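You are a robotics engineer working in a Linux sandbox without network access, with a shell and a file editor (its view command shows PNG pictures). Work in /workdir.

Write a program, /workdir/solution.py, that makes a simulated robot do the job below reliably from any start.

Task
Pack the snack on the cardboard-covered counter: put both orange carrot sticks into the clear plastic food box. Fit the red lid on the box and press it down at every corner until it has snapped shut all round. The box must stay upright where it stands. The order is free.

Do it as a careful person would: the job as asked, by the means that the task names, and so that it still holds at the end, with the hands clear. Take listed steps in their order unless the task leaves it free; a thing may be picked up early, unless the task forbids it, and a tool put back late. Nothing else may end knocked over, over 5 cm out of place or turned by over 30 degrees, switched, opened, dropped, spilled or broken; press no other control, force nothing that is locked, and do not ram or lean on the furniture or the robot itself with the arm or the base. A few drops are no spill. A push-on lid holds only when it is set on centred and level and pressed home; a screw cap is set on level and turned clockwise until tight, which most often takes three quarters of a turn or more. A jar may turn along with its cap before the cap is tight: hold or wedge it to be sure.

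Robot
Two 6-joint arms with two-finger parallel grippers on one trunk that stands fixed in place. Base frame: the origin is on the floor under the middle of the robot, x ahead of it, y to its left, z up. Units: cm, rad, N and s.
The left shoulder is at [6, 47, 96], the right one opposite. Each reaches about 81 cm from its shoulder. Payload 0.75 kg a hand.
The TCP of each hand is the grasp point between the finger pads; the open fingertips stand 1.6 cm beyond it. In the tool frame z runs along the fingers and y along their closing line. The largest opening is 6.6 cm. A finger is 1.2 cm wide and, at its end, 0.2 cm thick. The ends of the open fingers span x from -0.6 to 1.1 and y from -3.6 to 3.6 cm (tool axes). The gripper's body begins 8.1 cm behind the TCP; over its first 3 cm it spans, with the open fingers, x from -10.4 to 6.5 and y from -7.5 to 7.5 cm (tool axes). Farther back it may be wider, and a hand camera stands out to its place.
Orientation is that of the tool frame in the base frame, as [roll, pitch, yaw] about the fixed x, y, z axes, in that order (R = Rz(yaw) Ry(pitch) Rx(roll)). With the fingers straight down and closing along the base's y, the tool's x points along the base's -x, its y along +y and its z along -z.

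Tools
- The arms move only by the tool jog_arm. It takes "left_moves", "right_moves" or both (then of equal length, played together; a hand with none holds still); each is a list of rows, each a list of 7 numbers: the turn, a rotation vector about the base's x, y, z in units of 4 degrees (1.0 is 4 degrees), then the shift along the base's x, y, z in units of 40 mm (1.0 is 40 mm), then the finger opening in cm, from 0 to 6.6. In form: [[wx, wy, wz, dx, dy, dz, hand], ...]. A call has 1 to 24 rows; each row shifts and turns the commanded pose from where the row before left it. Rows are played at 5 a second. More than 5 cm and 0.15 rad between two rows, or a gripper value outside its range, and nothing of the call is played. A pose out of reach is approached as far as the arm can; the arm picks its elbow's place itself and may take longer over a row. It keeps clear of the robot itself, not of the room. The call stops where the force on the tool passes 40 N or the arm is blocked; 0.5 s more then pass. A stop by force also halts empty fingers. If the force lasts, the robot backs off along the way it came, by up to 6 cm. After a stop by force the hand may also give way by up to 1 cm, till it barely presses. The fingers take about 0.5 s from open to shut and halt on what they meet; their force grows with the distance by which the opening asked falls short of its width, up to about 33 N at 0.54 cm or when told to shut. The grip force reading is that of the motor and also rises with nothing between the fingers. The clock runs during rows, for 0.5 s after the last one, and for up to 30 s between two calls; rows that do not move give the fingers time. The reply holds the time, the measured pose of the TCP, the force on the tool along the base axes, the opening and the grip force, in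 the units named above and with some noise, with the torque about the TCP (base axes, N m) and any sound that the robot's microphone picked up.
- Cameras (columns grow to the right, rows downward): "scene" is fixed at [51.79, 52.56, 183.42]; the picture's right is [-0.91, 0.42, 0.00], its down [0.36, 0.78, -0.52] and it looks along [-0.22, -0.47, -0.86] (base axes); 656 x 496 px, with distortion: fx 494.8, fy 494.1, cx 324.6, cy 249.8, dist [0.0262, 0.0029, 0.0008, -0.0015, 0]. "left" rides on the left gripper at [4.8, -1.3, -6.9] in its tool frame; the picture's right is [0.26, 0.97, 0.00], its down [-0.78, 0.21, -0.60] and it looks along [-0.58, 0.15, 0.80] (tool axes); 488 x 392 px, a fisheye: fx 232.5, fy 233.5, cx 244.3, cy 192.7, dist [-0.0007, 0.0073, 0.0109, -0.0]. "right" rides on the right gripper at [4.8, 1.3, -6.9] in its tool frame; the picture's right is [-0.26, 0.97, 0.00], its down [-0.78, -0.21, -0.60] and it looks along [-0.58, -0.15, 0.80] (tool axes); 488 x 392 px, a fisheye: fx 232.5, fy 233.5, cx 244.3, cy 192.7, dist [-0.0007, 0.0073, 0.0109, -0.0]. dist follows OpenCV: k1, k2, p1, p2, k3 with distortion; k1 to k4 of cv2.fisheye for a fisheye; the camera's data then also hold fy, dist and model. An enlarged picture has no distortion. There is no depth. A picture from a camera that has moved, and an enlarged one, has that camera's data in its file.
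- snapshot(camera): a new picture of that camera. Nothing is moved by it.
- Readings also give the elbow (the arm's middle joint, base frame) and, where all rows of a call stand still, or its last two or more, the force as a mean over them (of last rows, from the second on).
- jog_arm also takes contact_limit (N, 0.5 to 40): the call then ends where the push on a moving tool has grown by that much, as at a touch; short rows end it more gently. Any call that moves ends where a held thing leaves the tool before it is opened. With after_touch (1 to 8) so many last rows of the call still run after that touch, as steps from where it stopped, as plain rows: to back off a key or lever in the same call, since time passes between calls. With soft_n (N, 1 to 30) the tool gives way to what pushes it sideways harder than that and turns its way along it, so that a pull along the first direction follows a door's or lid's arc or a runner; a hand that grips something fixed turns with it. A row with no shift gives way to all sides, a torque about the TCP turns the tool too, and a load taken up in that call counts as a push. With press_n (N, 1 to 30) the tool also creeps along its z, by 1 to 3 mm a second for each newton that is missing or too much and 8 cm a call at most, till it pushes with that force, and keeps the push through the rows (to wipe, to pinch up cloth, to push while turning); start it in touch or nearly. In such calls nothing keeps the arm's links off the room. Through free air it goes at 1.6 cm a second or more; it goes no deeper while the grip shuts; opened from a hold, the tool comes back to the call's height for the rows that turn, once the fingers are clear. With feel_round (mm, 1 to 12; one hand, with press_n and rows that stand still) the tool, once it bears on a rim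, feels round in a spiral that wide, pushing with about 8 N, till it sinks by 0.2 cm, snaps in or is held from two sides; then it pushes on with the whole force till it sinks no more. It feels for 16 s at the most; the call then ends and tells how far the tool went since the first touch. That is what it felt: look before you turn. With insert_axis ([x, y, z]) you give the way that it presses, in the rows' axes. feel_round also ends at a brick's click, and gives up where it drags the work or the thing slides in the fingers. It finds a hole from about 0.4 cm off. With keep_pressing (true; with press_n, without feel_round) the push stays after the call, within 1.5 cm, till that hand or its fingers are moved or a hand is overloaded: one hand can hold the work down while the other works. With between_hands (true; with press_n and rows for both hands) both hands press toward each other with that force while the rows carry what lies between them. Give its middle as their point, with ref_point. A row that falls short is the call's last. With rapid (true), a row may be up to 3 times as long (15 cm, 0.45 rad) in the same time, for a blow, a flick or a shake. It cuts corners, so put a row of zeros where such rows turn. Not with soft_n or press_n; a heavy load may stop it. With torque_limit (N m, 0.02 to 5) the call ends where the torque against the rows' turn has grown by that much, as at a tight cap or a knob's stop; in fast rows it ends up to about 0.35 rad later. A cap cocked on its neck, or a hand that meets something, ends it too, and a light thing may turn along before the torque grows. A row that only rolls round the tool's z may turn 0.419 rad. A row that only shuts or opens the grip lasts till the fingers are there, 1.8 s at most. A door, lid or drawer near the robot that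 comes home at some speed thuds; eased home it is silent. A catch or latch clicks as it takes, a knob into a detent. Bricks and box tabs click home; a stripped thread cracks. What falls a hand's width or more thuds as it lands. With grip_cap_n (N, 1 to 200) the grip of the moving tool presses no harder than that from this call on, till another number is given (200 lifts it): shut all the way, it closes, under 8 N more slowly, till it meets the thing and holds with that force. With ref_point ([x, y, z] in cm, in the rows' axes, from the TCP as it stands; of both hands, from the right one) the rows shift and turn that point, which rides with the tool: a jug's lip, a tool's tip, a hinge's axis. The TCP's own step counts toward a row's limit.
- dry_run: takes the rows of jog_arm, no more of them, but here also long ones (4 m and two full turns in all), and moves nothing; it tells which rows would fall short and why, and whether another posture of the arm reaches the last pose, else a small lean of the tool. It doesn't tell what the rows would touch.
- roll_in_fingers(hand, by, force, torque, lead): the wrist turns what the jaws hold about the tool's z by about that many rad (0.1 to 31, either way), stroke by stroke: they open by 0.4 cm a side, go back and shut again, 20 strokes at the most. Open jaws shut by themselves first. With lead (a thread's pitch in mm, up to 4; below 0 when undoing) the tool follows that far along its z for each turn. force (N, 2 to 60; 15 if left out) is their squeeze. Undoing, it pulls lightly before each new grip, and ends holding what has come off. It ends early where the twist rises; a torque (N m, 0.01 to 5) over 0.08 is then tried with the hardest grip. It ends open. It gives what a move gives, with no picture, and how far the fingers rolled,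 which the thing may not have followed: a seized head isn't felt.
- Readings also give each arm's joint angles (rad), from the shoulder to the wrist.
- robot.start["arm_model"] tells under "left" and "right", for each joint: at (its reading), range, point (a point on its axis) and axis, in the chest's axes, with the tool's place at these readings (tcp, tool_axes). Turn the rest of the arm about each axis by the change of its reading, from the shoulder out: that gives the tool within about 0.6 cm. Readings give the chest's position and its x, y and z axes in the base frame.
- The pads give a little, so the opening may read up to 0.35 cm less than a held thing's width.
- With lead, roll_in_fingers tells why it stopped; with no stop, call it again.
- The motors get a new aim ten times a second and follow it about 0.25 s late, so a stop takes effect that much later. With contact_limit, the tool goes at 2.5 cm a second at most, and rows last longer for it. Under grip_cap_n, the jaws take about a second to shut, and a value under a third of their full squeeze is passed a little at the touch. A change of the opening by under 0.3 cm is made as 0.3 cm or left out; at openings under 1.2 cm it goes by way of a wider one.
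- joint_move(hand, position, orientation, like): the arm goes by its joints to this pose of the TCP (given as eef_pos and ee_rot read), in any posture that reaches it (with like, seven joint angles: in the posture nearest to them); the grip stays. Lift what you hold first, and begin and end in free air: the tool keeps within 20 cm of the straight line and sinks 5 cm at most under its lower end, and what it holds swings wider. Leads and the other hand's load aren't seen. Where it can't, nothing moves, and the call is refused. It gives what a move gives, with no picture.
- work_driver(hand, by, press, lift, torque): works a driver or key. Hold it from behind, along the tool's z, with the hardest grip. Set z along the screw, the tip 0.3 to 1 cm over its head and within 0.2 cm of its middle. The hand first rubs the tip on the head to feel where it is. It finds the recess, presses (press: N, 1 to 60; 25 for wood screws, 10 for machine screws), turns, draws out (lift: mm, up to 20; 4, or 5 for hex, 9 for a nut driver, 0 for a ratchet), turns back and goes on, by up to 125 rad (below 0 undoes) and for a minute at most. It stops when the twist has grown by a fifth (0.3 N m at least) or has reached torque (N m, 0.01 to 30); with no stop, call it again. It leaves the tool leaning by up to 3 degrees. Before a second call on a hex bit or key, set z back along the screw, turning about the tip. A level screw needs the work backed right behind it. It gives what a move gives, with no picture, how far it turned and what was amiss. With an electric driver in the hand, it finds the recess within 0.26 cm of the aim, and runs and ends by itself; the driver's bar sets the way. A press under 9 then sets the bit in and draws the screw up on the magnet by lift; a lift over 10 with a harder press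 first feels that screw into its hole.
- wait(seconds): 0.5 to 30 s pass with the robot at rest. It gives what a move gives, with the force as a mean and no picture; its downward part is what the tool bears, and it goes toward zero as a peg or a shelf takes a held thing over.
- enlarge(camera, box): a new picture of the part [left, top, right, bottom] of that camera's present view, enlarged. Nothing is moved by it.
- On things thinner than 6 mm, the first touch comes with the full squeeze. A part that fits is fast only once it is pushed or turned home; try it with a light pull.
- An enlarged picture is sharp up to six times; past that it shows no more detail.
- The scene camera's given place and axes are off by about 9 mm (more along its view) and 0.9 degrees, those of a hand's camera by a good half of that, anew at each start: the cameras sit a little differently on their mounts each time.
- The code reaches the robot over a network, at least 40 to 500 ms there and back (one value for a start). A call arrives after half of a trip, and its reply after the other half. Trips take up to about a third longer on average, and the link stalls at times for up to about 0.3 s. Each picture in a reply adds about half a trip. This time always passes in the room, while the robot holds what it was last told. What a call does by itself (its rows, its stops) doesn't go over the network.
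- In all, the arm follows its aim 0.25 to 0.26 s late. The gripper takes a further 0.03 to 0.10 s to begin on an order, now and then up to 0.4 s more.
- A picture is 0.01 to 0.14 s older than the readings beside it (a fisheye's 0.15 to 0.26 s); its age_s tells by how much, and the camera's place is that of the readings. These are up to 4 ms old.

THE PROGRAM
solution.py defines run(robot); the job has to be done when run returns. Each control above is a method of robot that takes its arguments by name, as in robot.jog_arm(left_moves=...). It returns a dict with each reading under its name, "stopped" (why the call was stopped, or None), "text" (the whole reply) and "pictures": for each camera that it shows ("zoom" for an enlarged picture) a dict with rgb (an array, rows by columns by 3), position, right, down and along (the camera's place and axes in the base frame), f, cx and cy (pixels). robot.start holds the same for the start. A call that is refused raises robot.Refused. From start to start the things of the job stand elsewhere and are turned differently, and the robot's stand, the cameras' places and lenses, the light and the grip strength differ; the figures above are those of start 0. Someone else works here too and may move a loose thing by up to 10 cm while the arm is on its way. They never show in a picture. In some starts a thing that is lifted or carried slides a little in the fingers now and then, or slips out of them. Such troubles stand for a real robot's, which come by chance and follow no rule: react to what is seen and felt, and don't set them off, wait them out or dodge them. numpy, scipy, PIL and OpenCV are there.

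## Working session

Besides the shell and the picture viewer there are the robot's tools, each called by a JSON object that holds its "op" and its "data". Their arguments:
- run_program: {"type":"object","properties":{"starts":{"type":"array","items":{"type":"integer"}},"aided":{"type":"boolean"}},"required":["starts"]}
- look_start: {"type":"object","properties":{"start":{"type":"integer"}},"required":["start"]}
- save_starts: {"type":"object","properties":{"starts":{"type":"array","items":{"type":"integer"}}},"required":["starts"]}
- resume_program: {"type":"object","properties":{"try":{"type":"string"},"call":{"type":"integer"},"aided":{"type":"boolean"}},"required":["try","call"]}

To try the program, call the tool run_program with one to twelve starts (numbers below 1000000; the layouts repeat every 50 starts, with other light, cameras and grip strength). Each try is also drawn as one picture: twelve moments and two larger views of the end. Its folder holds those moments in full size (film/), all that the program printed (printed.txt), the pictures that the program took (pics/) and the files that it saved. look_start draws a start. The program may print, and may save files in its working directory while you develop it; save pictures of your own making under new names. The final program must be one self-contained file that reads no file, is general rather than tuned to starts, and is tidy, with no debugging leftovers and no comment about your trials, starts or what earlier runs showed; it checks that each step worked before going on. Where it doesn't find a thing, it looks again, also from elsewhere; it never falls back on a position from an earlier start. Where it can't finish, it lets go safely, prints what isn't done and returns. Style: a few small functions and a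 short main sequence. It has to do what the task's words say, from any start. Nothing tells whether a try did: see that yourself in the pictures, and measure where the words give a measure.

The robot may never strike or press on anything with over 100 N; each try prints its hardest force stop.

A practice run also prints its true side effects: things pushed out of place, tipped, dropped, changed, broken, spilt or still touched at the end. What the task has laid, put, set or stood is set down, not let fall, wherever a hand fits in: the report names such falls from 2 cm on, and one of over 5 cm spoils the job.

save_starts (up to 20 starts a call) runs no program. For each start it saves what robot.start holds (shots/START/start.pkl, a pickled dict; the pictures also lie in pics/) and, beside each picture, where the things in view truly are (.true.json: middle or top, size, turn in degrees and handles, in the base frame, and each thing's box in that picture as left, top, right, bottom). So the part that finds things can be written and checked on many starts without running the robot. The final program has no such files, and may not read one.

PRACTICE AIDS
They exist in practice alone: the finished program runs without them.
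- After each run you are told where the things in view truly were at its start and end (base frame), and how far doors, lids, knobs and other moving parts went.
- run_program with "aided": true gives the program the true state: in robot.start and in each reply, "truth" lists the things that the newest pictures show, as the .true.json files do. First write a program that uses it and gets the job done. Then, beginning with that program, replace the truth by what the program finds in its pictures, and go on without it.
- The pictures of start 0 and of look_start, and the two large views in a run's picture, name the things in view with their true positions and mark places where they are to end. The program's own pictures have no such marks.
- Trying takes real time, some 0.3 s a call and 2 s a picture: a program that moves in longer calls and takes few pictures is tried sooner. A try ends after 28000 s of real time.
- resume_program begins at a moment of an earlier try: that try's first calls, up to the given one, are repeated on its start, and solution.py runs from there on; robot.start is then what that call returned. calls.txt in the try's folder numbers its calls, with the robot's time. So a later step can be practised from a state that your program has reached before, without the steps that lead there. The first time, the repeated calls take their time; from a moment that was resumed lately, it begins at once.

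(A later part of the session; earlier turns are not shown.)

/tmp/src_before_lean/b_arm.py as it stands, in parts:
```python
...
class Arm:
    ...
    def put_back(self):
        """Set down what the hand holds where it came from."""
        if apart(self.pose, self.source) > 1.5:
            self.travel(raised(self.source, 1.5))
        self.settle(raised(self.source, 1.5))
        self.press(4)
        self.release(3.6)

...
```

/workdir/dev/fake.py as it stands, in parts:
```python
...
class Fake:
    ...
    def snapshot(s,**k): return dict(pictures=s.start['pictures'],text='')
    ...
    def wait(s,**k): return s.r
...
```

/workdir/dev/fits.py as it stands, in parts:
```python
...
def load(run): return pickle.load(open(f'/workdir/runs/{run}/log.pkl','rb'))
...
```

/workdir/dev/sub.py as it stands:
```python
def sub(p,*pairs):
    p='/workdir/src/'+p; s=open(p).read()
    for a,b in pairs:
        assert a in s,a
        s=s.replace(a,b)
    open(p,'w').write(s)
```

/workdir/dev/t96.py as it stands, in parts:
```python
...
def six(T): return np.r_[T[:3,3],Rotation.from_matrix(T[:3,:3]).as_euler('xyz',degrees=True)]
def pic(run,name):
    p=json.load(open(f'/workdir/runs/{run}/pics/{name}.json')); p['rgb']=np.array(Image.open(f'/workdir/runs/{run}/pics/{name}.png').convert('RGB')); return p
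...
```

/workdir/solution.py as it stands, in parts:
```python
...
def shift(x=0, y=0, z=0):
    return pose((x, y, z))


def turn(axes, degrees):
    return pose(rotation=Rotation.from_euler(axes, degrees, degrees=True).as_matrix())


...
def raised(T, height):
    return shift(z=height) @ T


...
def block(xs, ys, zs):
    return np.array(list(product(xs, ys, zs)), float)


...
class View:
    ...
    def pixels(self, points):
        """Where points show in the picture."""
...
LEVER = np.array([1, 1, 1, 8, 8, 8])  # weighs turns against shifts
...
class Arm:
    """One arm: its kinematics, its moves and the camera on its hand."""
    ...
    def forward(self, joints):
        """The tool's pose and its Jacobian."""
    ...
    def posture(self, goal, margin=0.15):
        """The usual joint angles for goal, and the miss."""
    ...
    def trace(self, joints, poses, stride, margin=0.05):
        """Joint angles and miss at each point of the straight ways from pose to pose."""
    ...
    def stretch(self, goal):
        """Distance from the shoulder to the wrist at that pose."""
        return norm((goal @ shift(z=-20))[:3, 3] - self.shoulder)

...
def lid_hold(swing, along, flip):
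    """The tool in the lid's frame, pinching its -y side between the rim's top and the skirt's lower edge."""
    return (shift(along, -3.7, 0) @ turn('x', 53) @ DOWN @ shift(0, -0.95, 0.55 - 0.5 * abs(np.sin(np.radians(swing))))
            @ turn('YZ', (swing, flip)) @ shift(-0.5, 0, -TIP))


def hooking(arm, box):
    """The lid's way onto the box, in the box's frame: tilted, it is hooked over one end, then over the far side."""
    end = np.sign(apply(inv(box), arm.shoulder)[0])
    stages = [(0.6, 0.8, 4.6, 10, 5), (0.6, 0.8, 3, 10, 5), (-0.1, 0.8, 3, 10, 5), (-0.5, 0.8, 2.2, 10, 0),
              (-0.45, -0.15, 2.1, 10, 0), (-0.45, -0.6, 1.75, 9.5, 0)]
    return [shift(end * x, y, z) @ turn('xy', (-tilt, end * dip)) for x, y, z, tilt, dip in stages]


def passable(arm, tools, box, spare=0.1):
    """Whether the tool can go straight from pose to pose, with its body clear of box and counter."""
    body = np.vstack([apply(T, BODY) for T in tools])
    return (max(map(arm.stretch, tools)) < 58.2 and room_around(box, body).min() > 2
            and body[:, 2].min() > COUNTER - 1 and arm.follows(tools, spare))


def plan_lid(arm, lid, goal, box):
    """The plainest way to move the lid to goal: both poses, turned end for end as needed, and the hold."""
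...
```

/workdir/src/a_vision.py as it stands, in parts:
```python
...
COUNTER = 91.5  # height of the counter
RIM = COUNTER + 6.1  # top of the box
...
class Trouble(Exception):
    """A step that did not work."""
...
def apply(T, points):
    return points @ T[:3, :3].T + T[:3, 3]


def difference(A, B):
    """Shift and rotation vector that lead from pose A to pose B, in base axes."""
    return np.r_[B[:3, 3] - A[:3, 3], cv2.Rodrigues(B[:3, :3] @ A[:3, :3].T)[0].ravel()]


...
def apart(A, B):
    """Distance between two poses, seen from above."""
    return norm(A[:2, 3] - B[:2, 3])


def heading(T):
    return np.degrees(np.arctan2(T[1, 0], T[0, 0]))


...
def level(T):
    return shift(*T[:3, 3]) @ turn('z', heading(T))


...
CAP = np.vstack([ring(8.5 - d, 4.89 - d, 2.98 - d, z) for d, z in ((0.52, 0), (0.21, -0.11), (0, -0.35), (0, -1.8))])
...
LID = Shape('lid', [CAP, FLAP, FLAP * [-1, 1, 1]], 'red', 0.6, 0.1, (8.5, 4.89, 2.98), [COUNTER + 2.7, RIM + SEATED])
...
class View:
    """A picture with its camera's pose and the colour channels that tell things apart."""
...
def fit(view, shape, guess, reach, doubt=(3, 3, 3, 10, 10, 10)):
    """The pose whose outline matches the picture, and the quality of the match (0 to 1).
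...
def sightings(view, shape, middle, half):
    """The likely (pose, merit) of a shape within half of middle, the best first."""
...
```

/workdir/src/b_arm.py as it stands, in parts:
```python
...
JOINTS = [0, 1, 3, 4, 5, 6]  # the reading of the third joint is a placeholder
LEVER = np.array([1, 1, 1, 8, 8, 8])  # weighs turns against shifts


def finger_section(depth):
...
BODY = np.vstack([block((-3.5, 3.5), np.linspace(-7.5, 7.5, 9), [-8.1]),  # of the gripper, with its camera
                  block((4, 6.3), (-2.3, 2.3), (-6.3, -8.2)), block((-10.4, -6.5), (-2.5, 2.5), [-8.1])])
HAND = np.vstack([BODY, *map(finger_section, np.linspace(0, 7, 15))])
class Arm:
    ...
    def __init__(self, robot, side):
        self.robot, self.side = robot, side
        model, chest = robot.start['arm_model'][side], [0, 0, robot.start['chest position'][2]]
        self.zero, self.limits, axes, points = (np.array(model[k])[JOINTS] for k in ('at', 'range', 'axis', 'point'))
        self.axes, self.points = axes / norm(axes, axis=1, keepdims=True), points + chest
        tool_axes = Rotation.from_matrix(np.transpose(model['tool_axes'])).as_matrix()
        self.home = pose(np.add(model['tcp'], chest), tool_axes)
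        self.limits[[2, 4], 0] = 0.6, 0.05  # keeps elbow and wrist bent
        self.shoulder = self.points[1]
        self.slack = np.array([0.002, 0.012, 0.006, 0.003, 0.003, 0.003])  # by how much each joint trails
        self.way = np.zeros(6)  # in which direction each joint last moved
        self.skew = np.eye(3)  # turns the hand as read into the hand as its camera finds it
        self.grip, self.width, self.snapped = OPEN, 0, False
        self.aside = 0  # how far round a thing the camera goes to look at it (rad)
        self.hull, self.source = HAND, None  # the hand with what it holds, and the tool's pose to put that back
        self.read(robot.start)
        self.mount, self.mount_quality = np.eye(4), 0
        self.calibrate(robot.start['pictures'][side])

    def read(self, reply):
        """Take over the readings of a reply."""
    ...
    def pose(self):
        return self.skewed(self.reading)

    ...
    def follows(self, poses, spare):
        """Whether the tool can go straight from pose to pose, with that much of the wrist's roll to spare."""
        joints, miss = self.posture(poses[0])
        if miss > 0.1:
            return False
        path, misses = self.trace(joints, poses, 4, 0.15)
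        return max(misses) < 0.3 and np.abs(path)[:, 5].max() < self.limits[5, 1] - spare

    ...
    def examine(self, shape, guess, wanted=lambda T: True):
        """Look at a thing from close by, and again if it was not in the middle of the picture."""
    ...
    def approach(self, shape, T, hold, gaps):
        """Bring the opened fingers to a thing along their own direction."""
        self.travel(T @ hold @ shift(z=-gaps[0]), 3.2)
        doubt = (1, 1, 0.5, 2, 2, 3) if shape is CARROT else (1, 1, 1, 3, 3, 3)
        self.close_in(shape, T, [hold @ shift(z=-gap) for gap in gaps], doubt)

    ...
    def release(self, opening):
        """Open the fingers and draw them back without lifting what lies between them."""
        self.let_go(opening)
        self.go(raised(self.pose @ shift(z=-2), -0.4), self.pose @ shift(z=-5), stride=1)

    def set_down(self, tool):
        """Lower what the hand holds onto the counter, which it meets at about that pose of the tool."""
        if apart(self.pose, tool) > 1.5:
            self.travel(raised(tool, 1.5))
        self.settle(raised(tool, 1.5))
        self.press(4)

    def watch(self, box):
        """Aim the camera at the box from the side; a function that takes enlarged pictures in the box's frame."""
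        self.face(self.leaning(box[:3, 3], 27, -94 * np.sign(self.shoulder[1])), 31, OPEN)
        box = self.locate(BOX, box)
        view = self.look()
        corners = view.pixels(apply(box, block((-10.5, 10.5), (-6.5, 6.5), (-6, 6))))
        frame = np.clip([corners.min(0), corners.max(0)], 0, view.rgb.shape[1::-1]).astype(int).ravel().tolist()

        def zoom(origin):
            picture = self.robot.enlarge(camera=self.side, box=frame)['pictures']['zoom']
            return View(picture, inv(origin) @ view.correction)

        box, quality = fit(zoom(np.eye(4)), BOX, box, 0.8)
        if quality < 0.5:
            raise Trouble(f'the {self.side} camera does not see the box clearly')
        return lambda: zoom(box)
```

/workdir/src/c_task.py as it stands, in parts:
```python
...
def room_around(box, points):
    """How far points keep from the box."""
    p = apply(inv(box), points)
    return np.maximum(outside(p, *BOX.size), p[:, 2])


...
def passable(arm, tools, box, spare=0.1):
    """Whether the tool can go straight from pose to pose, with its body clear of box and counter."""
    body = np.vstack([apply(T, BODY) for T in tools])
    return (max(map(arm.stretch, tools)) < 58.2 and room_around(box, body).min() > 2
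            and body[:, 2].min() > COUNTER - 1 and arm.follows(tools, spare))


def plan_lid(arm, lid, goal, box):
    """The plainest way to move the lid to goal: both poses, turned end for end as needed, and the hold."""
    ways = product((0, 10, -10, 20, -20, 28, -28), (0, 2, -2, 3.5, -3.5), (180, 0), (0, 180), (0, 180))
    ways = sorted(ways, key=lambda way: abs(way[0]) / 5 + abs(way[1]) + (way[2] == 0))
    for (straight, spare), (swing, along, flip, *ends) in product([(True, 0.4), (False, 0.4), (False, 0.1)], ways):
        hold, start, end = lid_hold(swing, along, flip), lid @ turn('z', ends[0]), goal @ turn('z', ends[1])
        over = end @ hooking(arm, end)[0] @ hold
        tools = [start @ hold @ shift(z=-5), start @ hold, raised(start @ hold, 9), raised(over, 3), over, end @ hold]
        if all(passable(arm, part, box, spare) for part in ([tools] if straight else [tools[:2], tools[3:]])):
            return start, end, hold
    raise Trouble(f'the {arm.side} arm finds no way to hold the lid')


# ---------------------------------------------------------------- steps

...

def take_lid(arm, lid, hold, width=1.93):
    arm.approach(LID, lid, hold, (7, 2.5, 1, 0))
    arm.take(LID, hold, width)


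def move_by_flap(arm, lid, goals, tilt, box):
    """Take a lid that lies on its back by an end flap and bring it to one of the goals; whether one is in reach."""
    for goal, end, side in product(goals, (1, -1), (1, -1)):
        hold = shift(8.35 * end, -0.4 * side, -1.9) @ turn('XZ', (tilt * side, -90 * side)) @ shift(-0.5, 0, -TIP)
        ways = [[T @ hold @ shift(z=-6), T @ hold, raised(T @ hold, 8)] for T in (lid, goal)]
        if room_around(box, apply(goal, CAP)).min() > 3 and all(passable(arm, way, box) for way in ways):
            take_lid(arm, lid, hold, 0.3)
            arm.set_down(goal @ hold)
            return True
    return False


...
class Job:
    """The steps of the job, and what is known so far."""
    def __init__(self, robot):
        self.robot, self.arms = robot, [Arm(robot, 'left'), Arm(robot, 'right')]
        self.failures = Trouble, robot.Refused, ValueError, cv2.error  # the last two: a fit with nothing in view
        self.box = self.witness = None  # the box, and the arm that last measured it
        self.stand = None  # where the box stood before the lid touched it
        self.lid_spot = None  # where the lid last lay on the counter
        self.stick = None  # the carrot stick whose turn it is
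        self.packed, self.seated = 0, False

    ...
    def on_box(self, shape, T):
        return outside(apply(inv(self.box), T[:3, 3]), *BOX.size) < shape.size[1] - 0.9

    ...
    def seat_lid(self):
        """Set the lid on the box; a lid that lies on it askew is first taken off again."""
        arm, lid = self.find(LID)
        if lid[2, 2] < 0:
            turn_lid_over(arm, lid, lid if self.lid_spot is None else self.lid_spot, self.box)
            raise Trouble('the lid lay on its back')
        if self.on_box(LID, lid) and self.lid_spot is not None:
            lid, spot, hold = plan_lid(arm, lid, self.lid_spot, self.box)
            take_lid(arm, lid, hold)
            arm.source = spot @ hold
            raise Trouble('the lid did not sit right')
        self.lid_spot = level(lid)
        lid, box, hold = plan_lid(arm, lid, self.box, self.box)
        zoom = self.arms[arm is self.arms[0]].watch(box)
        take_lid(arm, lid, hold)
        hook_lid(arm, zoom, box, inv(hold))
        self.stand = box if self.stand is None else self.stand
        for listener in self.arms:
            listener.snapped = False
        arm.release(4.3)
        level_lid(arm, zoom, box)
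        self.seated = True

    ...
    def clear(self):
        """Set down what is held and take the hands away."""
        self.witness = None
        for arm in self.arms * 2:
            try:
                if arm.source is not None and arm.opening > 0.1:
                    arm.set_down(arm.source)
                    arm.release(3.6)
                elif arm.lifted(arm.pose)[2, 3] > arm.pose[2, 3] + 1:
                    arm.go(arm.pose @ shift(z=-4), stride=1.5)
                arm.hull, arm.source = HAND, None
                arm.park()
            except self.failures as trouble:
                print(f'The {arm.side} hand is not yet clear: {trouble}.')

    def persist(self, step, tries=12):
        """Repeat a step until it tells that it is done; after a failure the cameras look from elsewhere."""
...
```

View /workdir/v/a.png

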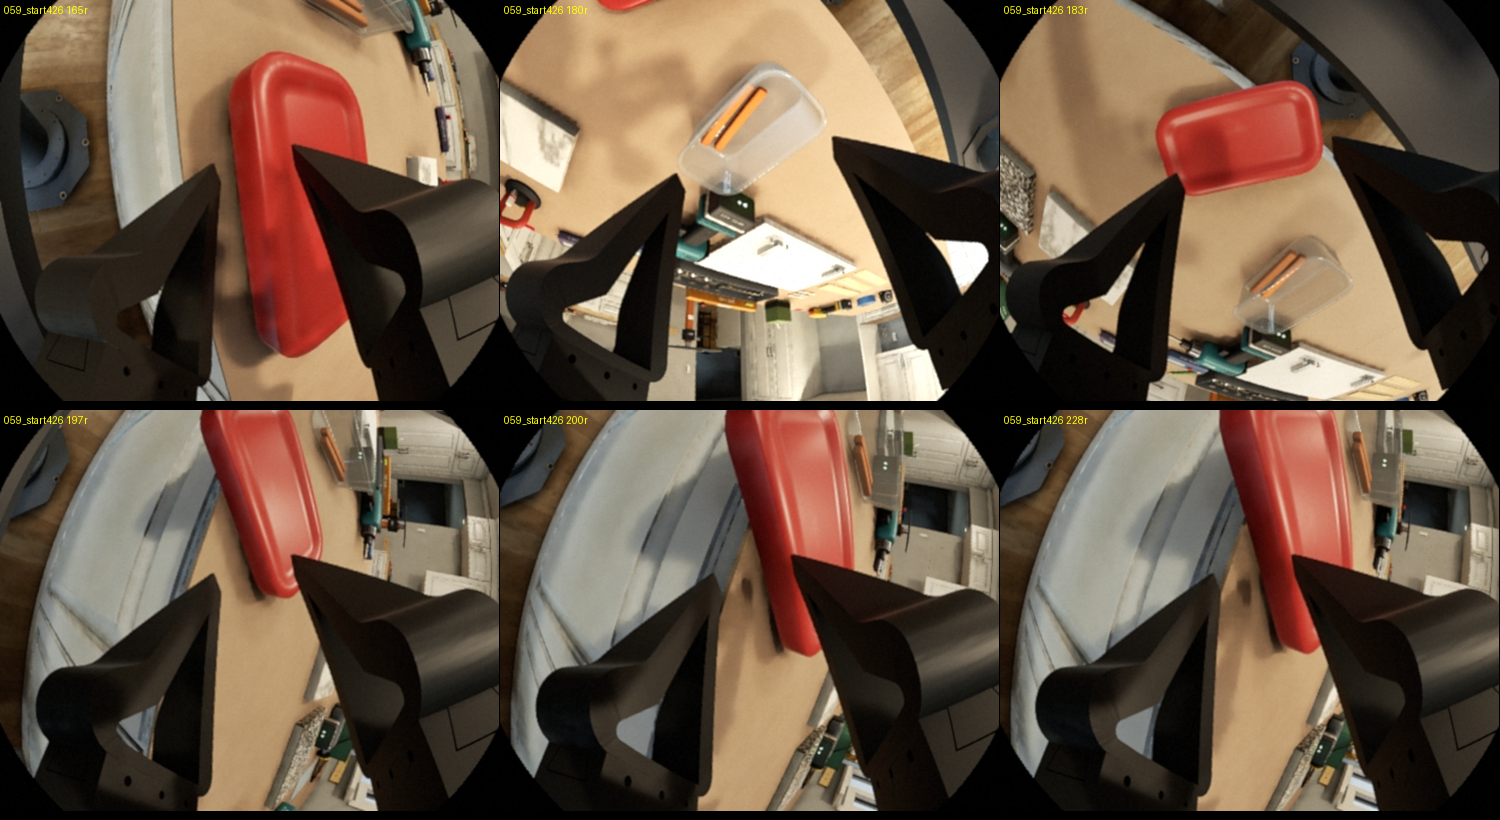

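```bash
cd /workdir/dev; cat > t101.py <<'EOF'
import sys,pickle,numpy as np,glob,json,time
sys.path.insert(0,'/workdir')
import solution as S
from itertools import product
np.set_printoptions(precision=2,suppress=True,linewidth=200)
class R: start=pickle.load(open('/workdir/shots/0/start.pkl','rb'))
arm=S.Arm(R,'right')
def sv(q): return np.linalg.svd(arm.forward(q)[1]*S.LEVER[:,None])[1][-1]
def amp(q):  # force read for unit friction pattern
    J=arm.forward(q)[1].copy(); J[:3]/=100
    return np.linalg.norm(np.linalg.inv(J.T)[:3]*[1,2,1.2,.3,.3,.15])
if __name__=='__main__':
    box=S.shift(43.9,-2.4,S.RIM)@S.turn('z',179); lid=S.shift(33.2,-19.7,94.2)@S.turn('z',-38)
    for swing,along,flip,e in product((0,10,-10,20,-20,28,-28),(0,3.5,-3.5),(180,0),(0,180)):
        hold=S.lid_hold(swing,along,flip); st=lid@S.turn('z',e); tools=[st@hold@S.shift(z=-5),st@hold]
        if S.passable(arm,tools,box,0.4):
            Q=[arm.posture(T)[0] for T in tools]
            print(swing,along,flip,e,Q[1],'sv',np.array([sv(q) for q in Q]),'amp',np.array([amp(q) for q in Q]),round(arm.stretch(tools[1]),1))
    for d in sorted(glob.glob('/workdir/shots/*/pics/000_scene.true.json'))[:50:3]:
        th={t['name']:t for t in json.load(open(d))['things']}
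        if 'lid' not in th or 'food box' not in th: continue
        P=lambda t,z:S.shift(*t['centre'][:2],z)@S.turn('z',t['yaw'])
        l,b,hold=S.plan_lid(arm,P(th['lid'],94.2),P(th['food box'],S.RIM),P(th['food box'],S.RIM))
        over=b@S.hooking(arm,b)[0]@hold
        tools=[l@hold@S.shift(z=-5),l@hold,S.raised(l@hold,9),S.raised(over,3),over,b@hold]
        path,_=arm.trace(arm.posture(tools[0])[0],tools,4,.15)
        print(d.split('/')[3],'min sv',round(min(map(sv,path)),2),'max amp',round(max(map(amp,path)),1),'min q5',round(min(q[4] for q in path),2),'max q3',round(max(q[2] for q in path),2), 'pick',arm.posture(tools[1])[0])
EOF
python3 t101.py
```

```text
0 0 0 0 [ 0.62 -0.33  2.64  1.87  0.24 -0.49] sv [1.02 0.78] amp [14.68 14.44] 20.6
0 3.5 0 0 [ 0.44 -0.29  2.6   1.69  0.37 -0.42] sv [1.55 1.21] amp [13.3  12.75] 21.7
10 0 0 0 [ 0.44 -0.27  2.6   1.57  0.54 -0.32] sv [2.21 1.76] amp [12.72 12.19] 21.9
10 3.5 0 0 [ 0.29 -0.2   2.54  1.48  0.64 -0.33] sv [2.62 2.13] amp [11.76 11.4 ] 23.6
10 -3.5 0 0 [ 0.61 -0.31  2.64  1.69  0.41 -0.32] sv [1.72 1.34] amp [13.71 13.05] 20.8
-10 0 180 0 [ 0.89 -0.34  2.66 -2.15  0.2   0.57] sv [0.71 0.63] amp [16.12 15.53] 20.1
-10 -3.5 180 0 [ 1.08 -0.33  2.65 -1.8   0.32  0.35] sv [1.35 1.04] amp [14.37 13.76] 20.3
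20 0 0 0 [ 0.31 -0.16  2.52  1.44  0.79 -0.31] sv [3.16 2.64] amp [11.36 11.15] 24.0
20 3.5 0 0 [ 0.19 -0.1   2.45  1.36  0.88 -0.32] sv [3.51 2.97] amp [10.61 10.52] 26.0
20 -3.5 0 0 [ 0.45 -0.22  2.58  1.53  0.69 -0.3 ] sv [2.77 2.27] amp [12.22 11.82] 22.4
-20 0 180 0 [ 1.08 -0.28  2.64 -1.74  0.49  0.31] sv [1.99 1.59] amp [13.6  12.83] 20.7
-20 3.5 180 0 [ 0.89 -0.29  2.65 -1.95  0.36  0.39] sv [1.41 1.15] amp [14.34 13.39] 20.5
-20 -3.5 180 0 [ 1.26 -0.25  2.61 -1.6   0.62  0.29] sv [2.48 2.01] amp [12.78 12.23] 21.5
28 0 0 0 [ 0.24 -0.07  2.45  1.36  0.97 -0.32] sv [3.83 3.29] amp [10.51 10.48] 26.0
28 3.5 0 0 [ 0.14 -0.    2.37  1.28  1.04 -0.32] sv [4.16 3.61] amp [9.92 9.96] 28.1
28 -3.5 0 0 [ 0.36 -0.13  2.52  1.44  0.89 -0.31] sv [3.47 2.94] amp [11.21 11.06] 24.1
-28 0 180 0 [ 1.21 -0.2   2.6  -1.62  0.72  0.3 ] sv [2.79 2.32] amp [12.48 11.98] 21.9
-28 3.5 180 0 [ 1.03 -0.23  2.62 -1.77  0.6   0.33] sv [2.33 1.91] amp [13.18 12.4 ] 21.2
-28 -3.5 180 0 [ 1.36 -0.16  2.56 -1.51  0.82  0.3 ] sv [3.22 2.71] amp [11.7  11.44] 23.1
0 min sv 2.19 max amp 18.8 min q5 0.58 max q3 2.05 pick [ 1.17  0.19  2.03 -1.2   0.91  0.39]
100 min sv 2.19 max amp 18.8 min q5 0.58 max q3 2.05 pick [ 1.17  0.19  2.03 -1.2   0.91  0.39]
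103 min sv 1.25 max amp 10.1 min q5 0.35 max q3 2.29 pick [ 1.07  0.02  2.27 -1.29  0.82  0.44]
106 min sv 2.52 max amp 16.3 min q5 0.99 max q3 2.21 pick [ 1.44  0.07  2.21 -1.11  1.08  0.55]
109 min sv 1.59 max amp 13.7 min q5 0.45 max q3 1.8 pick [ 0.3   0.69  1.24  0.76  1.89 -1.04]
111 min sv 3.23 max amp 12.0 min q5 0.93 max q3 2.35 pick [ 1.23 -0.04  2.35 -1.23  0.93  0.51]
114 min sv 2.49 max amp 12.9 min q5 0.71 max q3 1.76 pick [ 0.47  0.65  1.29  0.74  1.85 -0.96]
117 min sv 2.61 max amp 15.8 min q5 1.07 max q3 2.28 pick [ 1.43  0.01  2.28 -1.12  1.07  0.56]
12 min sv 2.51 max amp 12.9 min q5 0.72 max q3 1.61 pick [ 0.47  0.65  1.29  0.74  1.85 -0.96]
122 min sv 0.65 max amp 14.7 min q5 0.2 max q3 2.63 pick [ 0.78 -0.16  2.54 -2.55  0.29  1.44]
125 min sv 1.56 max amp 13.6 min q5 0.42 max q3 2.12 pick [ 1.14  0.14  2.1  -1.23  0.88  0.41]
128 min sv 1.84 max amp 12.9 min q5 0.52 max q3 1.84 pick [ 0.47  0.65  1.29  0.74  1.85 -0.96]
130 min sv 1.7 max amp 10.1 min q5 0.49 max q3 2.29 pick [ 1.07  0.02  2.27 -1.29  0.82  0.44]
133 min sv 3.13 max amp 12.3 min q5 0.93 max q3 2.35 pick [ 1.23 -0.04  2.35 -1.23  0.93  0.51]
136 min sv 0.97 max amp 9.9 min q5 0.28 max q3 2.35 pick [ 1.23 -0.04  2.35 -1.23  0.93  0.51]
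139 min sv 0.98 max amp 10.6 min q5 0.27 max q3 2.15 pick [ 1.12  0.12  2.15 -1.17  1.02  0.37]
16 min sv 1.89 max amp 10.9 min q5 0.55 max q3 2.17 pick [ 0.28  0.53  1.5   0.6   1.88 -1.16]
```

```bash
cd /workdir/dev; cat > t102.py <<'EOF'
from t101 import *
from t96 import pic,six
from numpy.linalg import inv
p0=R.start['pictures']['right']; cam=inv(arm.reading)@S.View(p0).pose
run='059_start426'
p=pic(run,'000_right')
for n in ('152','159','165','197','200','225','228','253','256','282','285','310','314','338'):
    v=S.View(pic(run,n+'_right')); T=v.pose@inv(cam)
    q,m=arm.posture(T,0.0); body=S.apply(T,S.BODY)
    print(n,T[:3,3],'z',T[:3,2],'q',q,round(m,2),'sv',round(sv(q),2),'amp',round(amp(q),1),'low',body[body[:,2].argmin()])
for n,sh,g in (('180',S.BOX,(44,-2.4)),('183',S.LID,(33,-20)),('214',S.LID,(33,-20)),('136',S.LID,(36,-22))):
    v=S.View(pic(run,n+'_right')); T,m=S.sightings(v,sh,np.array(g),(13,13))[0]; print(n,T[:3,3],'normal',T[:3,2],round(S.heading(T)),round(m,2))
    if n=='183': L=T
for n in ('197','200'):
    v=S.View(pic(run,n+'_right')); L,q=S.fit(v,S.LID,L,3,(1,1,1,3,3,3)); print(n,L[:3,3],L[:3,2],round(S.heading(L)),round(q,2),'tool in lid',six(inv(L)@v.pose@inv(cam)))
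EOF
python3 t102.py; ls ../debug_src
```

```text
152 [ 26.7  -24.37  97.94] z [ 0.61  0.52 -0.59] q [ 0.96 -0.58  2.66 -0.97  0.25  3.02] 0.0 sv 0.76 amp 14.8 low [ 18.57 -32.42  96.13]
159 [ 29.67 -20.64  95.34] z [ 0.57  0.48 -0.67] q [ 0.94 -0.31  2.51 -0.99  0.21  3.  ] 0.0 sv 0.68 amp 12.9 low [ 21.67 -28.99  94.67]
165 [ 30.79 -19.88  94.71] z [ 0.56  0.48 -0.67] q [ 0.91 -0.25  2.48 -1.03  0.17  2.99] 0.0 sv 0.58 amp 13.3 low [ 23.   -28.44  94.15]
197 [ 26.45 -29.01  97.49] z [ 0.49  0.65 -0.58] q [ 0.44 -0.71  2.75  1.09  0.43  0.09] 0.0 sv 1.25 amp 15.8 low [ 17.72 -36.44  95.79]
200 [ 27.9  -24.75  93.9 ] z [ 0.52  0.64 -0.57] q [ 0.69 -0.42  2.75  2.3   0.22 -1.06] 0.0 sv 0.63 amp 17.0 low [ 19.36 -32.29  91.84]
225 [ 26.66 -29.07  97.5 ] z [ 0.49  0.65 -0.58] q [ 0.43 -0.7   2.74  1.11  0.44  0.07] 0.0 sv 1.29 amp 15.7 low [ 17.91 -36.46  95.79]
228 [ 28.22 -24.84  94.  ] z [ 0.53  0.63 -0.57] q [ 0.68 -0.42  2.74  2.26  0.22 -1.04] 0.0 sv 0.64 amp 16.9 low [ 19.64 -32.34  91.95]
253 [ 26.61 -29.05  97.55] z [ 0.49  0.64 -0.59] q [ 0.44 -0.7   2.74  1.07  0.44  0.12] 0.0 sv 1.26 amp 15.6 low [ 17.83 -36.42  95.93]
256 [ 28.21 -24.78  94.03] z [ 0.53  0.64 -0.56] q [ 0.68 -0.42  2.75  2.3   0.23 -1.06] 0.0 sv 0.68 amp 16.6 low [ 19.64 -32.26  91.88]
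282 [ 26.43 -29.13  97.68] z [ 0.5   0.64 -0.58] q [ 0.44 -0.72  2.75  1.07  0.43  0.12] 0.0 sv 1.23 amp 15.9 low [ 17.68 -36.51  95.95]
285 [ 28.01 -24.8   93.95] z [ 0.52  0.64 -0.57] q [ 0.68 -0.42  2.75  2.22  0.22 -0.99] 0.0 sv 0.65 amp 16.9 low [ 19.44 -32.33  91.96]
310 [ 26.41 -28.92  97.5 ] z [ 0.49  0.65 -0.59] q [ 0.45 -0.71  2.74  1.08  0.43  0.11] 0.0 sv 1.24 amp 15.8 low [ 17.67 -36.33  95.85]
314 [ 28.11 -24.75  93.77] z [ 0.52  0.64 -0.57] q [ 0.69 -0.41  2.75  2.33  0.23 -1.09] 0.0 sv 0.66 amp 16.8 low [ 19.49 -32.2   91.71]
338 [ 26.43 -29.02  97.53] z [ 0.49  0.65 -0.59] q [ 0.44 -0.71  2.74  1.08  0.44  0.11] 0.0 sv 1.27 amp 15.7 low [ 17.67 -36.42  95.89]
180 [44.11 -2.94 97.14] normal [-0.04  0.07  1.  ] 3 0.85
183 [ 33.61 -20.37  93.94] normal [-0.11  0.04  0.99] 147 0.86
214 [ 33.74 -20.34  93.88] normal [-0.1   0.04  0.99] 147 0.82
136 [ 36.4  -22.64  94.43] normal [0.   0.03 1.  ] 95 0.99
197 [ 32.13 -18.71  92.98] [-0.16  0.06  0.99] 148 0.76 tool in lid [ -1.45  11.59   4.73 128.    -3.38  -0.53]
200 [ 32.42 -18.01  94.18] [-0.17  0.03  0.98] 148 0.61 tool in lid [  0.31   8.1    0.28 128.84   0.58  -0.27]
a_vision.py
b_arm.py
c_task.py
solution_debug.py
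z_spy.py
```

{"op": "save_starts", "data": {"starts": [426]}}

```text
shots/426: start.pkl, pics/000_scene.true.json, pics/000_right.true.json, pics/000_left.true.json
```

```bash
cd /workdir/dev; cp ../solution.py ../final_v3.py; cat > /tmp/e2.py <<'EOF'
import sys; sys.path.insert(0,'/workdir/dev')
from sub import sub
sub('b_arm.py',
("""        self.hull, self.source = HAND, None  # the hand with what it holds, and the tool's pose to put that back
""",
"""        self.hull, self.source = HAND, None  # the hand with what it holds, and the tool's pose to put that back
        self.shunned = []  # poses of the tool that it has failed to get to
"""))
sub('c_task.py',
("""    body = np.vstack([apply(T, BODY) for T in tools])
    return (max(map(arm.stretch, tools)) < 58.2 and room_around(box, body).min() > 2
            and body[:, 2].min() > COUNTER - 1 and arm.follows(tools, spare))
""",
"""    body = np.vstack([apply(T, BODY) for T in tools])
    fresh = all(norm(difference(*pair) * LEVER) > 3 for pair in product(tools, arm.shunned))
    return (fresh and max(map(arm.stretch, tools)) < 58.2 and room_around(box, body).min() > 2
            and body[:, 2].min() > COUNTER - 1 and arm.follows(tools, spare))
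"""),
("""    for (straight, spare), (swing, along, flip, *ends) in product([(True, 0.4), (False, 0.4), (False, 0.1)], ways):
        hold, start, end = lid_hold(swing, along, flip), lid @ turn('z', ends[0]), goal @ turn('z', ends[1])
""",
"""    demands = [(True, 0.4, 25), (False, 0.4, 25), (False, 0.1, 22), (False, 0.1, 0)]  # the strictest first
    for (straight, spare, stretch), (swing, along, flip, *ends) in product(demands, ways):
        hold, start, end = lid_hold(swing, along, flip), lid @ turn('z', ends[0]), goal @ turn('z', ends[1])
"""),
("""        if all(passable(arm, part, box, spare) for part in ([tools] if straight else [tools[:2], tools[3:]])):
""",
"""        parts = [tools] if straight else [tools[:2], tools[3:]]
        if arm.stretch(start @ hold) > stretch and all(passable(arm, part, box, spare) for part in parts):
"""),
("""def take_lid(arm, lid, hold, width=1.93):
    arm.approach(LID, lid, hold, (7, 2.5, 1, 0))
""",
"""def take_lid(arm, lid, hold, width=1.93):
    \"\"\"Grip the lid and lift it; a hold that the hand does not get to is not planned again.\"\"\"
    arm.shunned.append(lid @ hold)
    arm.approach(LID, lid, hold, (7, 2.5, 1, 0))
    arm.shunned.pop()
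"""))
EOF
python3 /tmp/e2.py; cd ..; cat src/a_vision.py src/b_arm.py src/c_task.py > cand.py; awk 'length>120' cand.py
cat > dev/harness.py <<'EOF'


# ---- harness
import pickle
_START = pickle.loads(bytes.fromhex('@@'))


class Wrap:
    def __init__(s, robot):
        s.r, s.Refused = robot, robot.Refused
        st = dict(_START)
        st.update(robot.wait(seconds=0.5))
        st['pictures'] = {c: robot.snapshot(camera=c)['pictures'][c] for c in ('left', 'right')}
        s.start = st

    def __getattr__(s, n):
        def f(**k):
            r = getattr(s.r, n)(**k)
            if n == 'jog_arm' and 'right_moves' in k and (r['right_eef_pos'][2] < 100 or r['stopped']):
                print(round(r['t']), len(k['right_moves']), r['right_eef_pos'], 'F', r['right_force'], 'M', r['right_torque'], 'q', np.round(r['right_joint angles'], 2)[JOINTS], r['right_opening'], (r['stopped'] or '')[:90])
            return r
        return f


def run(robot):
    job = Job(Wrap(robot))
    job.box = shift(43.9, -2.4, RIM) @ turn('z', 179)
    job.lid_spot = shift(36, -22, 94.2) @ turn('z', 90)
    print(job.persist(job.close_box, 3))
    job.clear()
EOF
python3 - <<'EOF'
import pickle
s=pickle.load(open('/workdir/shots/426/start.pkl','rb'))
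k={n:s[n] for n in ('arm_model','chest position')}
open('/workdir/solution.py','w').write(open('/workdir/cand.py').read()+open('/workdir/dev/harness.py').read().replace('@@',pickle.dumps(k,protocol=2).hex()))
print(type(k['arm_model']['left']['at']))
EOF
cat > dev/t103.py <<'EOF'
import sys,pickle,numpy as np,glob,json,time
sys.path.insert(0,'/workdir')
import cand as S, final_v3 as O
from t96 import six
from multiprocessing import Pool
np.set_printoptions(precision=2,suppress=True,linewidth=200)
class R: start=pickle.load(open('/workdir/shots/426/start.pkl','rb'))
a,o=S.Arm(R,'right'),O.Arm(R,'right')
P=lambda t,z:S.shift(*t['centre'][:2],z)@S.turn('z',t['yaw'])
def plan(M,arm,lid,box):
    try: l,b,h=M.plan_lid(arm,lid,box,box); return l@h,h
    except M.Trouble: return None,None
def job(d):
    th={t['name']:t for t in json.load(open(d))['things']}
    if 'lid' not in th or 'food box' not in th: return
    lid,box=P(th['lid'],94.2),P(th['food box'],S.RIM)
    (A,ha),(B,hb)=plan(S,a,lid,box),plan(O,o,lid,box)
    return int(d.split('/')[3]),np.allclose(A,B),round(a.stretch(B),1),round(a.stretch(A),1),six(hb),six(ha)
if __name__=='__main__':
    box=S.shift(43.9,-2.4,S.RIM)@S.turn('z',179); lid=S.shift(33.2,-19.7,94.2)@S.turn('z',-38)
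    for k in range(4):
        T,h=plan(S,a,lid,box); print(six(h),round(a.stretch(T),1),a.posture(T)[0]); a.shunned.append(T)
    a.shunned.clear()
    D={int(d.split('/')[3])%50:d for d in sorted(glob.glob('/workdir/shots/*/pics/000_scene.true.json'))}
    L=[r for r in Pool(2).map(job,D.values()) if r]; print(len(L))
    for r in L:
        if not r[1]: print(r)
EOF
cd dev; time python3 t103.py
```

```text
<class 'list'>
[   2.77   -5.07   -0.16  126.58   -6.   -171.98] 22.8 [ 0.35 -0.23  2.57  1.52  0.6  -0.33]
[  -0.99   -5.01   -0.2   125.3   -11.88 -163.79] 23.0 [ 0.39 -0.2   2.56  1.49  0.74 -0.3 ]
Traceback (most recent call last):
  File "/workdir/dev/t103.py", line 22, in <module>
    T,h=plan(S,a,lid,box); print(six(h),round(a.stretch(T),1),a.posture(T)[0]); a.shunned.append(T)
                                 ~~~^^^
  File "/workdir/dev/t96.py", line 7, in six
    def six(T): return np.r_[T[:3,3],Rotation.from_matrix(T[:3,:3]).as_euler('xyz',degrees=True)]
                             ~^^^^^^
TypeError: 'NoneType' object is not subscriptable

real	0m3.519s
user	0m3.443s
sys	0m0.121s
```

```bash
cd /workdir/dev; cat > t104.py <<'EOF'
import sys,pickle,numpy as np,glob,json,time
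sys.path.insert(0,'/workdir')
import cand as S
from cand import *
from t96 import six
from multiprocessing import Pool
np.set_printoptions(precision=2,suppress=True,linewidth=200)
class R: start=pickle.load(open('/workdir/shots/426/start.pkl','rb'))
a=S.Arm(R,'right')
P=lambda t,z:S.shift(*t['centre'][:2],z)@S.turn('z',t['yaw'])
WAYS=list(product((0, 10, -10, 20, -20, 28, -28), (0, 2, -2, 3.5, -3.5), (180, 0), (0, 180)))
def best(lid,goal,box,least=0):
    """largest stretch at pick among feasible ways"""
    c=[(a.stretch(lid@turn('z',e)@lid_hold(s,l,f)),s,l,f,e) for s,l,f,e in WAYS]
    for st,s,l,f,e in sorted(c,key=lambda c:-min(c[0],30)):
        hold=lid_hold(s,l,f); T=lid@turn('z',e)@hold
        if not passable(a,[T@shift(z=-5),T],box): continue
        if goal is None: return st
        for e2 in (0,180):
            end=goal@turn('z',e2); over=end@hooking(a,end)[0]@hold
            if passable(a,[raised(over,3),over,end@hold],box): return st
    return 0
B=[P(t,RIM) for d in {int(d.split('/')[3])%50:d for d in sorted(glob.glob('/workdir/shots/*/pics/000_scene.true.json'))}.values() for t in json.load(open(d))['things'] if t['name']=='food box']
spot=shift(36,-22,94.2)@turn('z',90)
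def job(i):
    rng=np.random.default_rng(i); box=B[i%len(B)]
    while True:
        lid=shift(rng.uniform(32,45),rng.uniform(-25,-5),94.2)@turn('z',rng.uniform(0,180))
        if i==0: box=S.shift(43.9,-2.4,S.RIM)@S.turn('z',179); lid=S.shift(33.2,-19.7,94.2)@S.turn('z',-38)
        if room_around(box,apply(lid,CAP)).min()>0: break
    return [*lid[:2,3],heading(lid)%180,*box[:2,3],heading(box)%180,best(lid,box,box),best(lid,spot,box),best(lid,None,box),best(spot,box,box)]
if __name__=='__main__':
    A=np.array(Pool(2).map(job,range(120))); print(A[0]); 
    for k,n in ((6,'direct'),(7,'to spot'),(8,'any hold'),(9,'spot to box')): print(n,[(t,int((A[:,k]>t).sum())) for t in (0,22,25)])
    print(A[A[:,6]<25])
EOF
time timeout 400 python3 t104.py
```

```text
[ 33.2  -19.7  142.    43.9   -2.4  179.    24.83  26.44  28.14  31.07]
direct [(0, 119), (22, 118), (25, 115)]
to spot [(0, 120), (22, 120), (25, 120)]
any hold [(0, 120), (22, 120), (25, 120)]
spot to box [(0, 120), (22, 120), (25, 117)]
[[ 33.2  -19.7  142.    43.9   -2.4  179.    24.83  26.44  28.14  31.07]
 [ 34.99 -15.15 135.58  42.1    1.2   85.    24.45  29.9   29.9   29.06]
 [ 40.89 -15.63 151.42  41.6    6.5   96.     0.    29.48  31.11  27.31]
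 [ 34.77 -21.94 119.57  45.2    9.5   96.    20.25  29.66  29.66  24.25]
 [ 36.11 -24.11 113.24  47.1   -8.4   79.    24.28  30.4   30.4   30.62]]
real	0m19.759s
user	0m35.892s
sys	0m0.135s
```

```bash
cd /workdir/dev; cat > /tmp/e3.py <<'EOF'
import sys; sys.path.insert(0,'/workdir/dev')
from sub import sub
s=open('/workdir/src/c_task.py').read()
old=s[s.index('def plan_lid('):s.index('# ---------------------------------------------------------------- steps')]
new='''def plan_lid(arm, lid, goal, box, stretch):
    """The plainest way to move the lid to goal, taking it with the arm unfolded at least to that stretch.

    Gives both poses, turned end for end as needed, and the hold; None if there is no way.
    """
    ways = product((0, 10, -10, 20, -20, 28, -28), (0, 2, -2, 3.5, -3.5), (180, 0), (0, 180), (0, 180))
    ways = sorted(ways, key=lambda way: abs(way[0]) / 5 + abs(way[1]) + (way[2] == 0))
    for (straight, spare), (swing, along, flip, *ends) in product([(True, 0.4), (False, 0.4), (False, 0.1)], ways):
        hold, start, end = lid_hold(swing, along, flip), lid @ turn('z', ends[0]), goal @ turn('z', ends[1])
        over = end @ hooking(arm, end)[0] @ hold
        tools = [start @ hold @ shift(z=-5), start @ hold, raised(start @ hold, 9), raised(over, 3), over, end @ hold]
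        parts = [tools] if straight else [tools[:2], tools[3:]]
        if arm.stretch(start @ hold) > stretch and all(passable(arm, part, box, spare) for part in parts):
            return start, end, hold
    return None


'''
sub('c_task.py',(old,new),
('''def move_by_flap(''','''def put_lid_back(arm, lid, spot, box):
    """Take the lid from where it has come to lie and set it down at spot."""
    plan = plan_lid(arm, lid, spot, box, UNFOLDED) or plan_lid(arm, lid, spot, box, 0)
    if plan is None:
        raise Trouble(f'the {arm.side} arm finds no way to hold the lid')
    lid, spot, hold = plan
    take_lid(arm, lid, hold)
    arm.source = spot @ hold
    arm.put_back()


def move_by_flap('''),
('''        """Set the lid on the box; a lid that lies on it askew is first taken off again."""
''','''        """Set the lid on the box; one that lies askew on it, or is awkward to take, is first put back."""
'''),
('''        if self.on_box(LID, lid) and self.lid_spot is not None:
            lid, spot, hold = plan_lid(arm, lid, self.lid_spot, self.box)
            take_lid(arm, lid, hold)
            arm.source = spot @ hold
            raise Trouble('the lid did not sit right')
        self.lid_spot = level(lid)
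        lid, box, hold = plan_lid(arm, lid, self.box, self.box)
''','''        spot = self.lid_spot = level(lid) if self.lid_spot is None else self.lid_spot
        strayed = apart(lid, spot) > 2.5 or abs(lid[:2, 0] @ spot[:2, 0]) < 0.95
        plan = plan_lid(arm, lid, self.box, self.box, UNFOLDED if strayed else 0)
        if plan is None or strayed and self.on_box(LID, lid):
            put_lid_back(arm, lid, spot, self.box)
            raise Trouble('the lid did not lie right')
        lid, box, hold = plan
'''),
('''        self.lid_spot = None  # where the lid last lay on the counter
''','''        self.lid_spot = None  # where the lid was first found on the counter
'''),
('''                    arm.set_down(arm.source)
                    arm.release(3.6)
''','''                    arm.put_back()
'''))
sub('b_arm.py',
('''    def watch(self, box):''','''    def put_back(self):
        self.set_down(self.source)
        self.release(3.6)

    def watch(self, box):'''),
('''LEVER = np.array([1, 1, 1, 8, 8, 8])  # weighs turns against shifts
''','''LEVER = np.array([1, 1, 1, 8, 8, 8])  # weighs turns against shifts
UNFOLDED = 25  # distance from shoulder to wrist at which the arm has room to work low down
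'''))
EOF
python3 /tmp/e3.py; cd ..; cat src/a_vision.py src/b_arm.py src/c_task.py > cand.py; awk 'length>120' cand.py; cp cand.py solution.py; python3 dev/fake.py 0 | tail -3
python3 - <<'EOF'
import re
p='/workdir/dev/harness.py'; s=open(p).read()
s=s[:s.index("    print(job.persist(job.close_box, 3))")]+'''    print(job.persist(job.close_box, 1))
    arm = job.arms[1]
    lid = arm.examine(LID, job.lid_spot)
    print('lid', lid[:3, 3], heading(lid), arm.shunned)
    lid, box, hold = plan_lid(arm, lid, job.box, job.box, 0)
    print(arm.stretch(lid @ hold))
'''
open(p,'w').write(s)
import pickle
st=pickle.load(open('/workdir/shots/426/start.pkl','rb'))
k={n:st[n] for n in ('arm_model','chest position')}
open('/workdir/solution.py','w').write(open('/workdir/cand.py').read()+s.replace('@@',pickle.dumps(k,protocol=2).hex()))
EOF
cd dev; python3 - <<'EOF'
import sys,pickle; sys.path.insert(0,'/workdir'); sys.path.insert(0,'.')
import numpy as np, solution as S, fake
from t96 import six
F=fake.Fake(426)
class R: start=F.start
a=S.Arm(R,'right'); box=S.shift(43.9,-2.4,S.RIM)@S.turn('z',179); spot=S.shift(36,-22,94.2)@S.turn('z',90)
for lid in (S.shift(33.2,-19.7,94.2)@S.turn('z',-38), S.shift(33.6,-20.4,93.9)@S.turn('z',-33), S.shift(33.2,-19.7,93.7)@S.turn('ZY',(-38,-4))):
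    for goal in (box,spot):
        p=S.plan_lid(a,lid,goal,box,25); print(None if p is None else (six(p[2]),round(a.stretch(p[0]@p[2]),1),a.posture(p[0]@p[2])[0]))
J=S.Job(S.Wrap(F)); print('ok')
EOF
```

```text
Done: both carrot sticks are in the box, and the lid has snapped shut.
2 4.0574376583099365
None
(array([   0.3 ,   -5.31,    0.03, -123.64,   16.41,   23.01]), np.float64(25.3), array([ 0.26, -0.1 ,  2.48,  1.37,  0.96,  2.84]))
(array([   1.01,   -5.01,   -0.2 ,  125.3 ,  -11.88, -163.79]), np.float64(25.6), array([ 0.23, -0.1 ,  2.47,  1.35,  0.9 , -0.35]))
(array([   0.3 ,   -5.31,    0.03, -123.64,   16.41,   23.01]), np.float64(27.0), array([ 0.2 , -0.03,  2.41,  1.28,  1.05,  2.81]))
None
(array([   2.3 ,   -5.31,    0.03, -123.64,   16.41,   23.01]), np.float64(26.1), array([ 0.22, -0.09,  2.45,  1.32,  0.94,  2.81]))
ok
```

{"op": "resume_program", "data": {"try": "059_start426", "call": 147, "aided": false}}

```text
start 426: the program ran to its end; ended at 371 s after 30 calls; force stops 1, the hardest at 40 N; side effects: none; picture: runs/061_start426/film.png
truly, at the start (base frame, cm): carrot stick middle [36.8, 14.4, 92.0], turned 46.0 degrees; food box middle [44.5, -3.7, 94.5], turned -177.0 degrees; carrot stick middle [39.1, 27.6, 92.0], turned -116.0 degrees; countertop sample middle [43.0, -63.5, 94.5], turned -90.0 degrees; countertop sample middle [43.0, -63.6, 92.5], turned -92.0 degrees; lid middle [36.0, -22.0, 93.3], turned -90.0 degrees; countertop sample middle [43.1, -76.1, 94.5], turned -90.0 degrees; battery pack middle [56.9, 6.0, 94.1], turned -90.0 degrees; countertop sample middle [43.1, -76.2, 92.5], turned -87.0 degrees; outer right hinge screw middle [59.7, 18.6, 94.6], slid to 0.0 (shut 0.0, open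 1.2); inner right hinge screw middle [59.7, 23.4, 94.6], slid to 0.0 (shut 0.0, open 1.2); right door hinge middle [61.8, 21.0, 93.8], slid to -0.0 (shut 0.0, open 0.8); quartz offcut middle [67.0, -54.0, 92.5], turned -87.0 degrees
truly, at the end (base frame, cm): carrot stick middle [45.2, -4.5, 92.4], turned 6.0 degrees; food box middle [43.9, -2.4, 94.5], turned 179.0 degrees; carrot stick middle [44.8, -2.9, 92.4], turned -172.0 degrees; lid middle [33.2, -19.7, 92.8], turned -38.0 degrees; quartz offcut middle [67.0, -30.0, 92.5], turned -93.0 degrees; battery pack middle [56.9, 6.0, 94.1], turned -90.0 degrees; cordless driver trigger middle [68.1, 3.2, 94.1], slid to -0.0 (shut 0.0, open 0.8); driver bit middle [72.5, -4.1, 94.1], turned to -0.0 degrees (shut 0.0, open 360.0)
truly, parts that move: outer right hinge screw slides from 0 (shut) to 12 (open) mm: 0 at the start, 0 to 0 on the way, 0 at the end; inner right hinge screw slides from 0 (shut) to 12 (open) mm: 0 at the start, 0 to 0 on the way, 0 at the end; right door hinge slides from 0 (shut) to 8 (open) mm: -0 at the start, -0 to -0 on the way, -0 at the end; cordless driver trigger slides from 0 (shut) to 8 (open) mm: -0 at the start, -0 to -0 on the way, -0 at the end; driver bit turns from 0 (shut) to 360 (open) degrees: -0 at the start, -0 to -0 on the way, -0 at the end; left door hinge slides from 0 (shut) to 8 (open) mm: -0 at the start, -0 to -0 on the way, -0 at the end
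343 3 [29.1, -30.49, 98.06] F [2.4, -2.6, 7.2] M [0.08, 0.18, 0.31] q [ 0.   -0.25  2.43  1.06  1.23  2.87] 3.16 
345 2 [29.61, -30.5, 97.28] F [1.5, -3.4, 7.3] M [0.06, 0.21, 0.37] q [ 0.   -0.24  2.45  1.09  1.18  2.83] 3.16 
348 4 [28.53, -25.87, 94.47] F [1.7, -2.3, 6.4] M [0.16, 0.14, 0.31] q [ 0.2  -0.18  2.54  1.31  0.99  2.66] 3.16 
351 2 [28.81, -24.32, 93.77] F [-12.2, -10.0, 6.4] M [-0.03, 0.14, 0.24] q [ 0.27 -0.14  2.54  1.39  0.94  2.62] 3.16 
354 2 [29.07, -23.85, 93.74] F [-2.1, 3.7, -2.0] M [-0.16, -0.19, -0.35] q [ 0.29 -0.13  2.53  1.42  0.92  2.61] 3.1 stopped in row 2 (right hand): the force on the tool passed its limit at 40 N (the reading
A step has failed: the right arm was stopped: stopped in row 2 (right hand): the force on the tool passed its limit at 40 N (the readings are from after the stop); the commanded pose is now the measured one.
356 4 [28.9, -27.46, 95.55] F [0.4, 2.5, -10.9] M [-0.19, -0.14, -0.36] q [ 0.13 -0.21  2.53  1.26  1.05  2.67] 3.16 
False
lid [ 31.67562627 -19.99232365  94.05233392] 147.02821622383917 [array([[ 9.45081684e-01, -3.26628459e-01, -1.15956707e-02,
         2.94822356e+01],
       [-1.64300218e-01, -5.05465302e-01,  8.47059778e-01,
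        -2.45376200e+01],
       [-2.82535039e-01, -7.98635510e-01, -5.31371126e-01,
         9.36607804e+01],
       [ 0.00000000e+00,  0.00000000e+00,  0.00000000e+00,
         1.00000000e+00]])]
19.871491513604475
```

```bash
cd /workdir; cp cand.py solution.py
```

```text
(no output)
```

```bash
cd /workdir; cmp solution.py cand.py && echo "solution = cand"; ls runs/061_start426/pics | grep png | tr '\n' ' '; cd dev; cat > t105.py <<'EOF'
from t96 import *
from numpy.linalg import inv
run='059_start426'
v=S.View(pic(run,'180_right')); T,m=S.sightings(v,S.BOX,np.array((44,-2.4)),(13,13))[0]
true=S.shift(43.9,-2.4,S.RIM)@S.turn('z',-1)
if T[:2,0]@true[:2,0]<0: T=T@S.turn('z',180)
v.pose=true@inv(T)@v.pose
im=cv2.resize(v.picture['rgb'],None,fx=1.5,fy=1.5)
for x,c in ((28,(255,0,0)),(30,(0,255,0)),(32,(0,0,255))):
    for u in v.pixels(S.block([x],np.arange(-30,20,1.),[S.COUNTER])): cv2.circle(im,tuple(int(a) for a in u*1.5),1,c,-1)
import glob
P=sorted(glob.glob('/workdir/runs/061_start426/pics/*_right.png'))
Image.fromarray(np.hstack([im,cv2.resize(np.array(Image.open(P[-2]).convert('RGB')),None,fx=1.5,fy=1.5)])).save('/workdir/v/a.png')
EOF
python3 t105.py
```

```text
solution = cand
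180_scene.png 182_left.png 183_right.png 184_scene.png 187_right.png 190_right.png 197_right.png 200_right.png 203_right.png 212_right.png 
```

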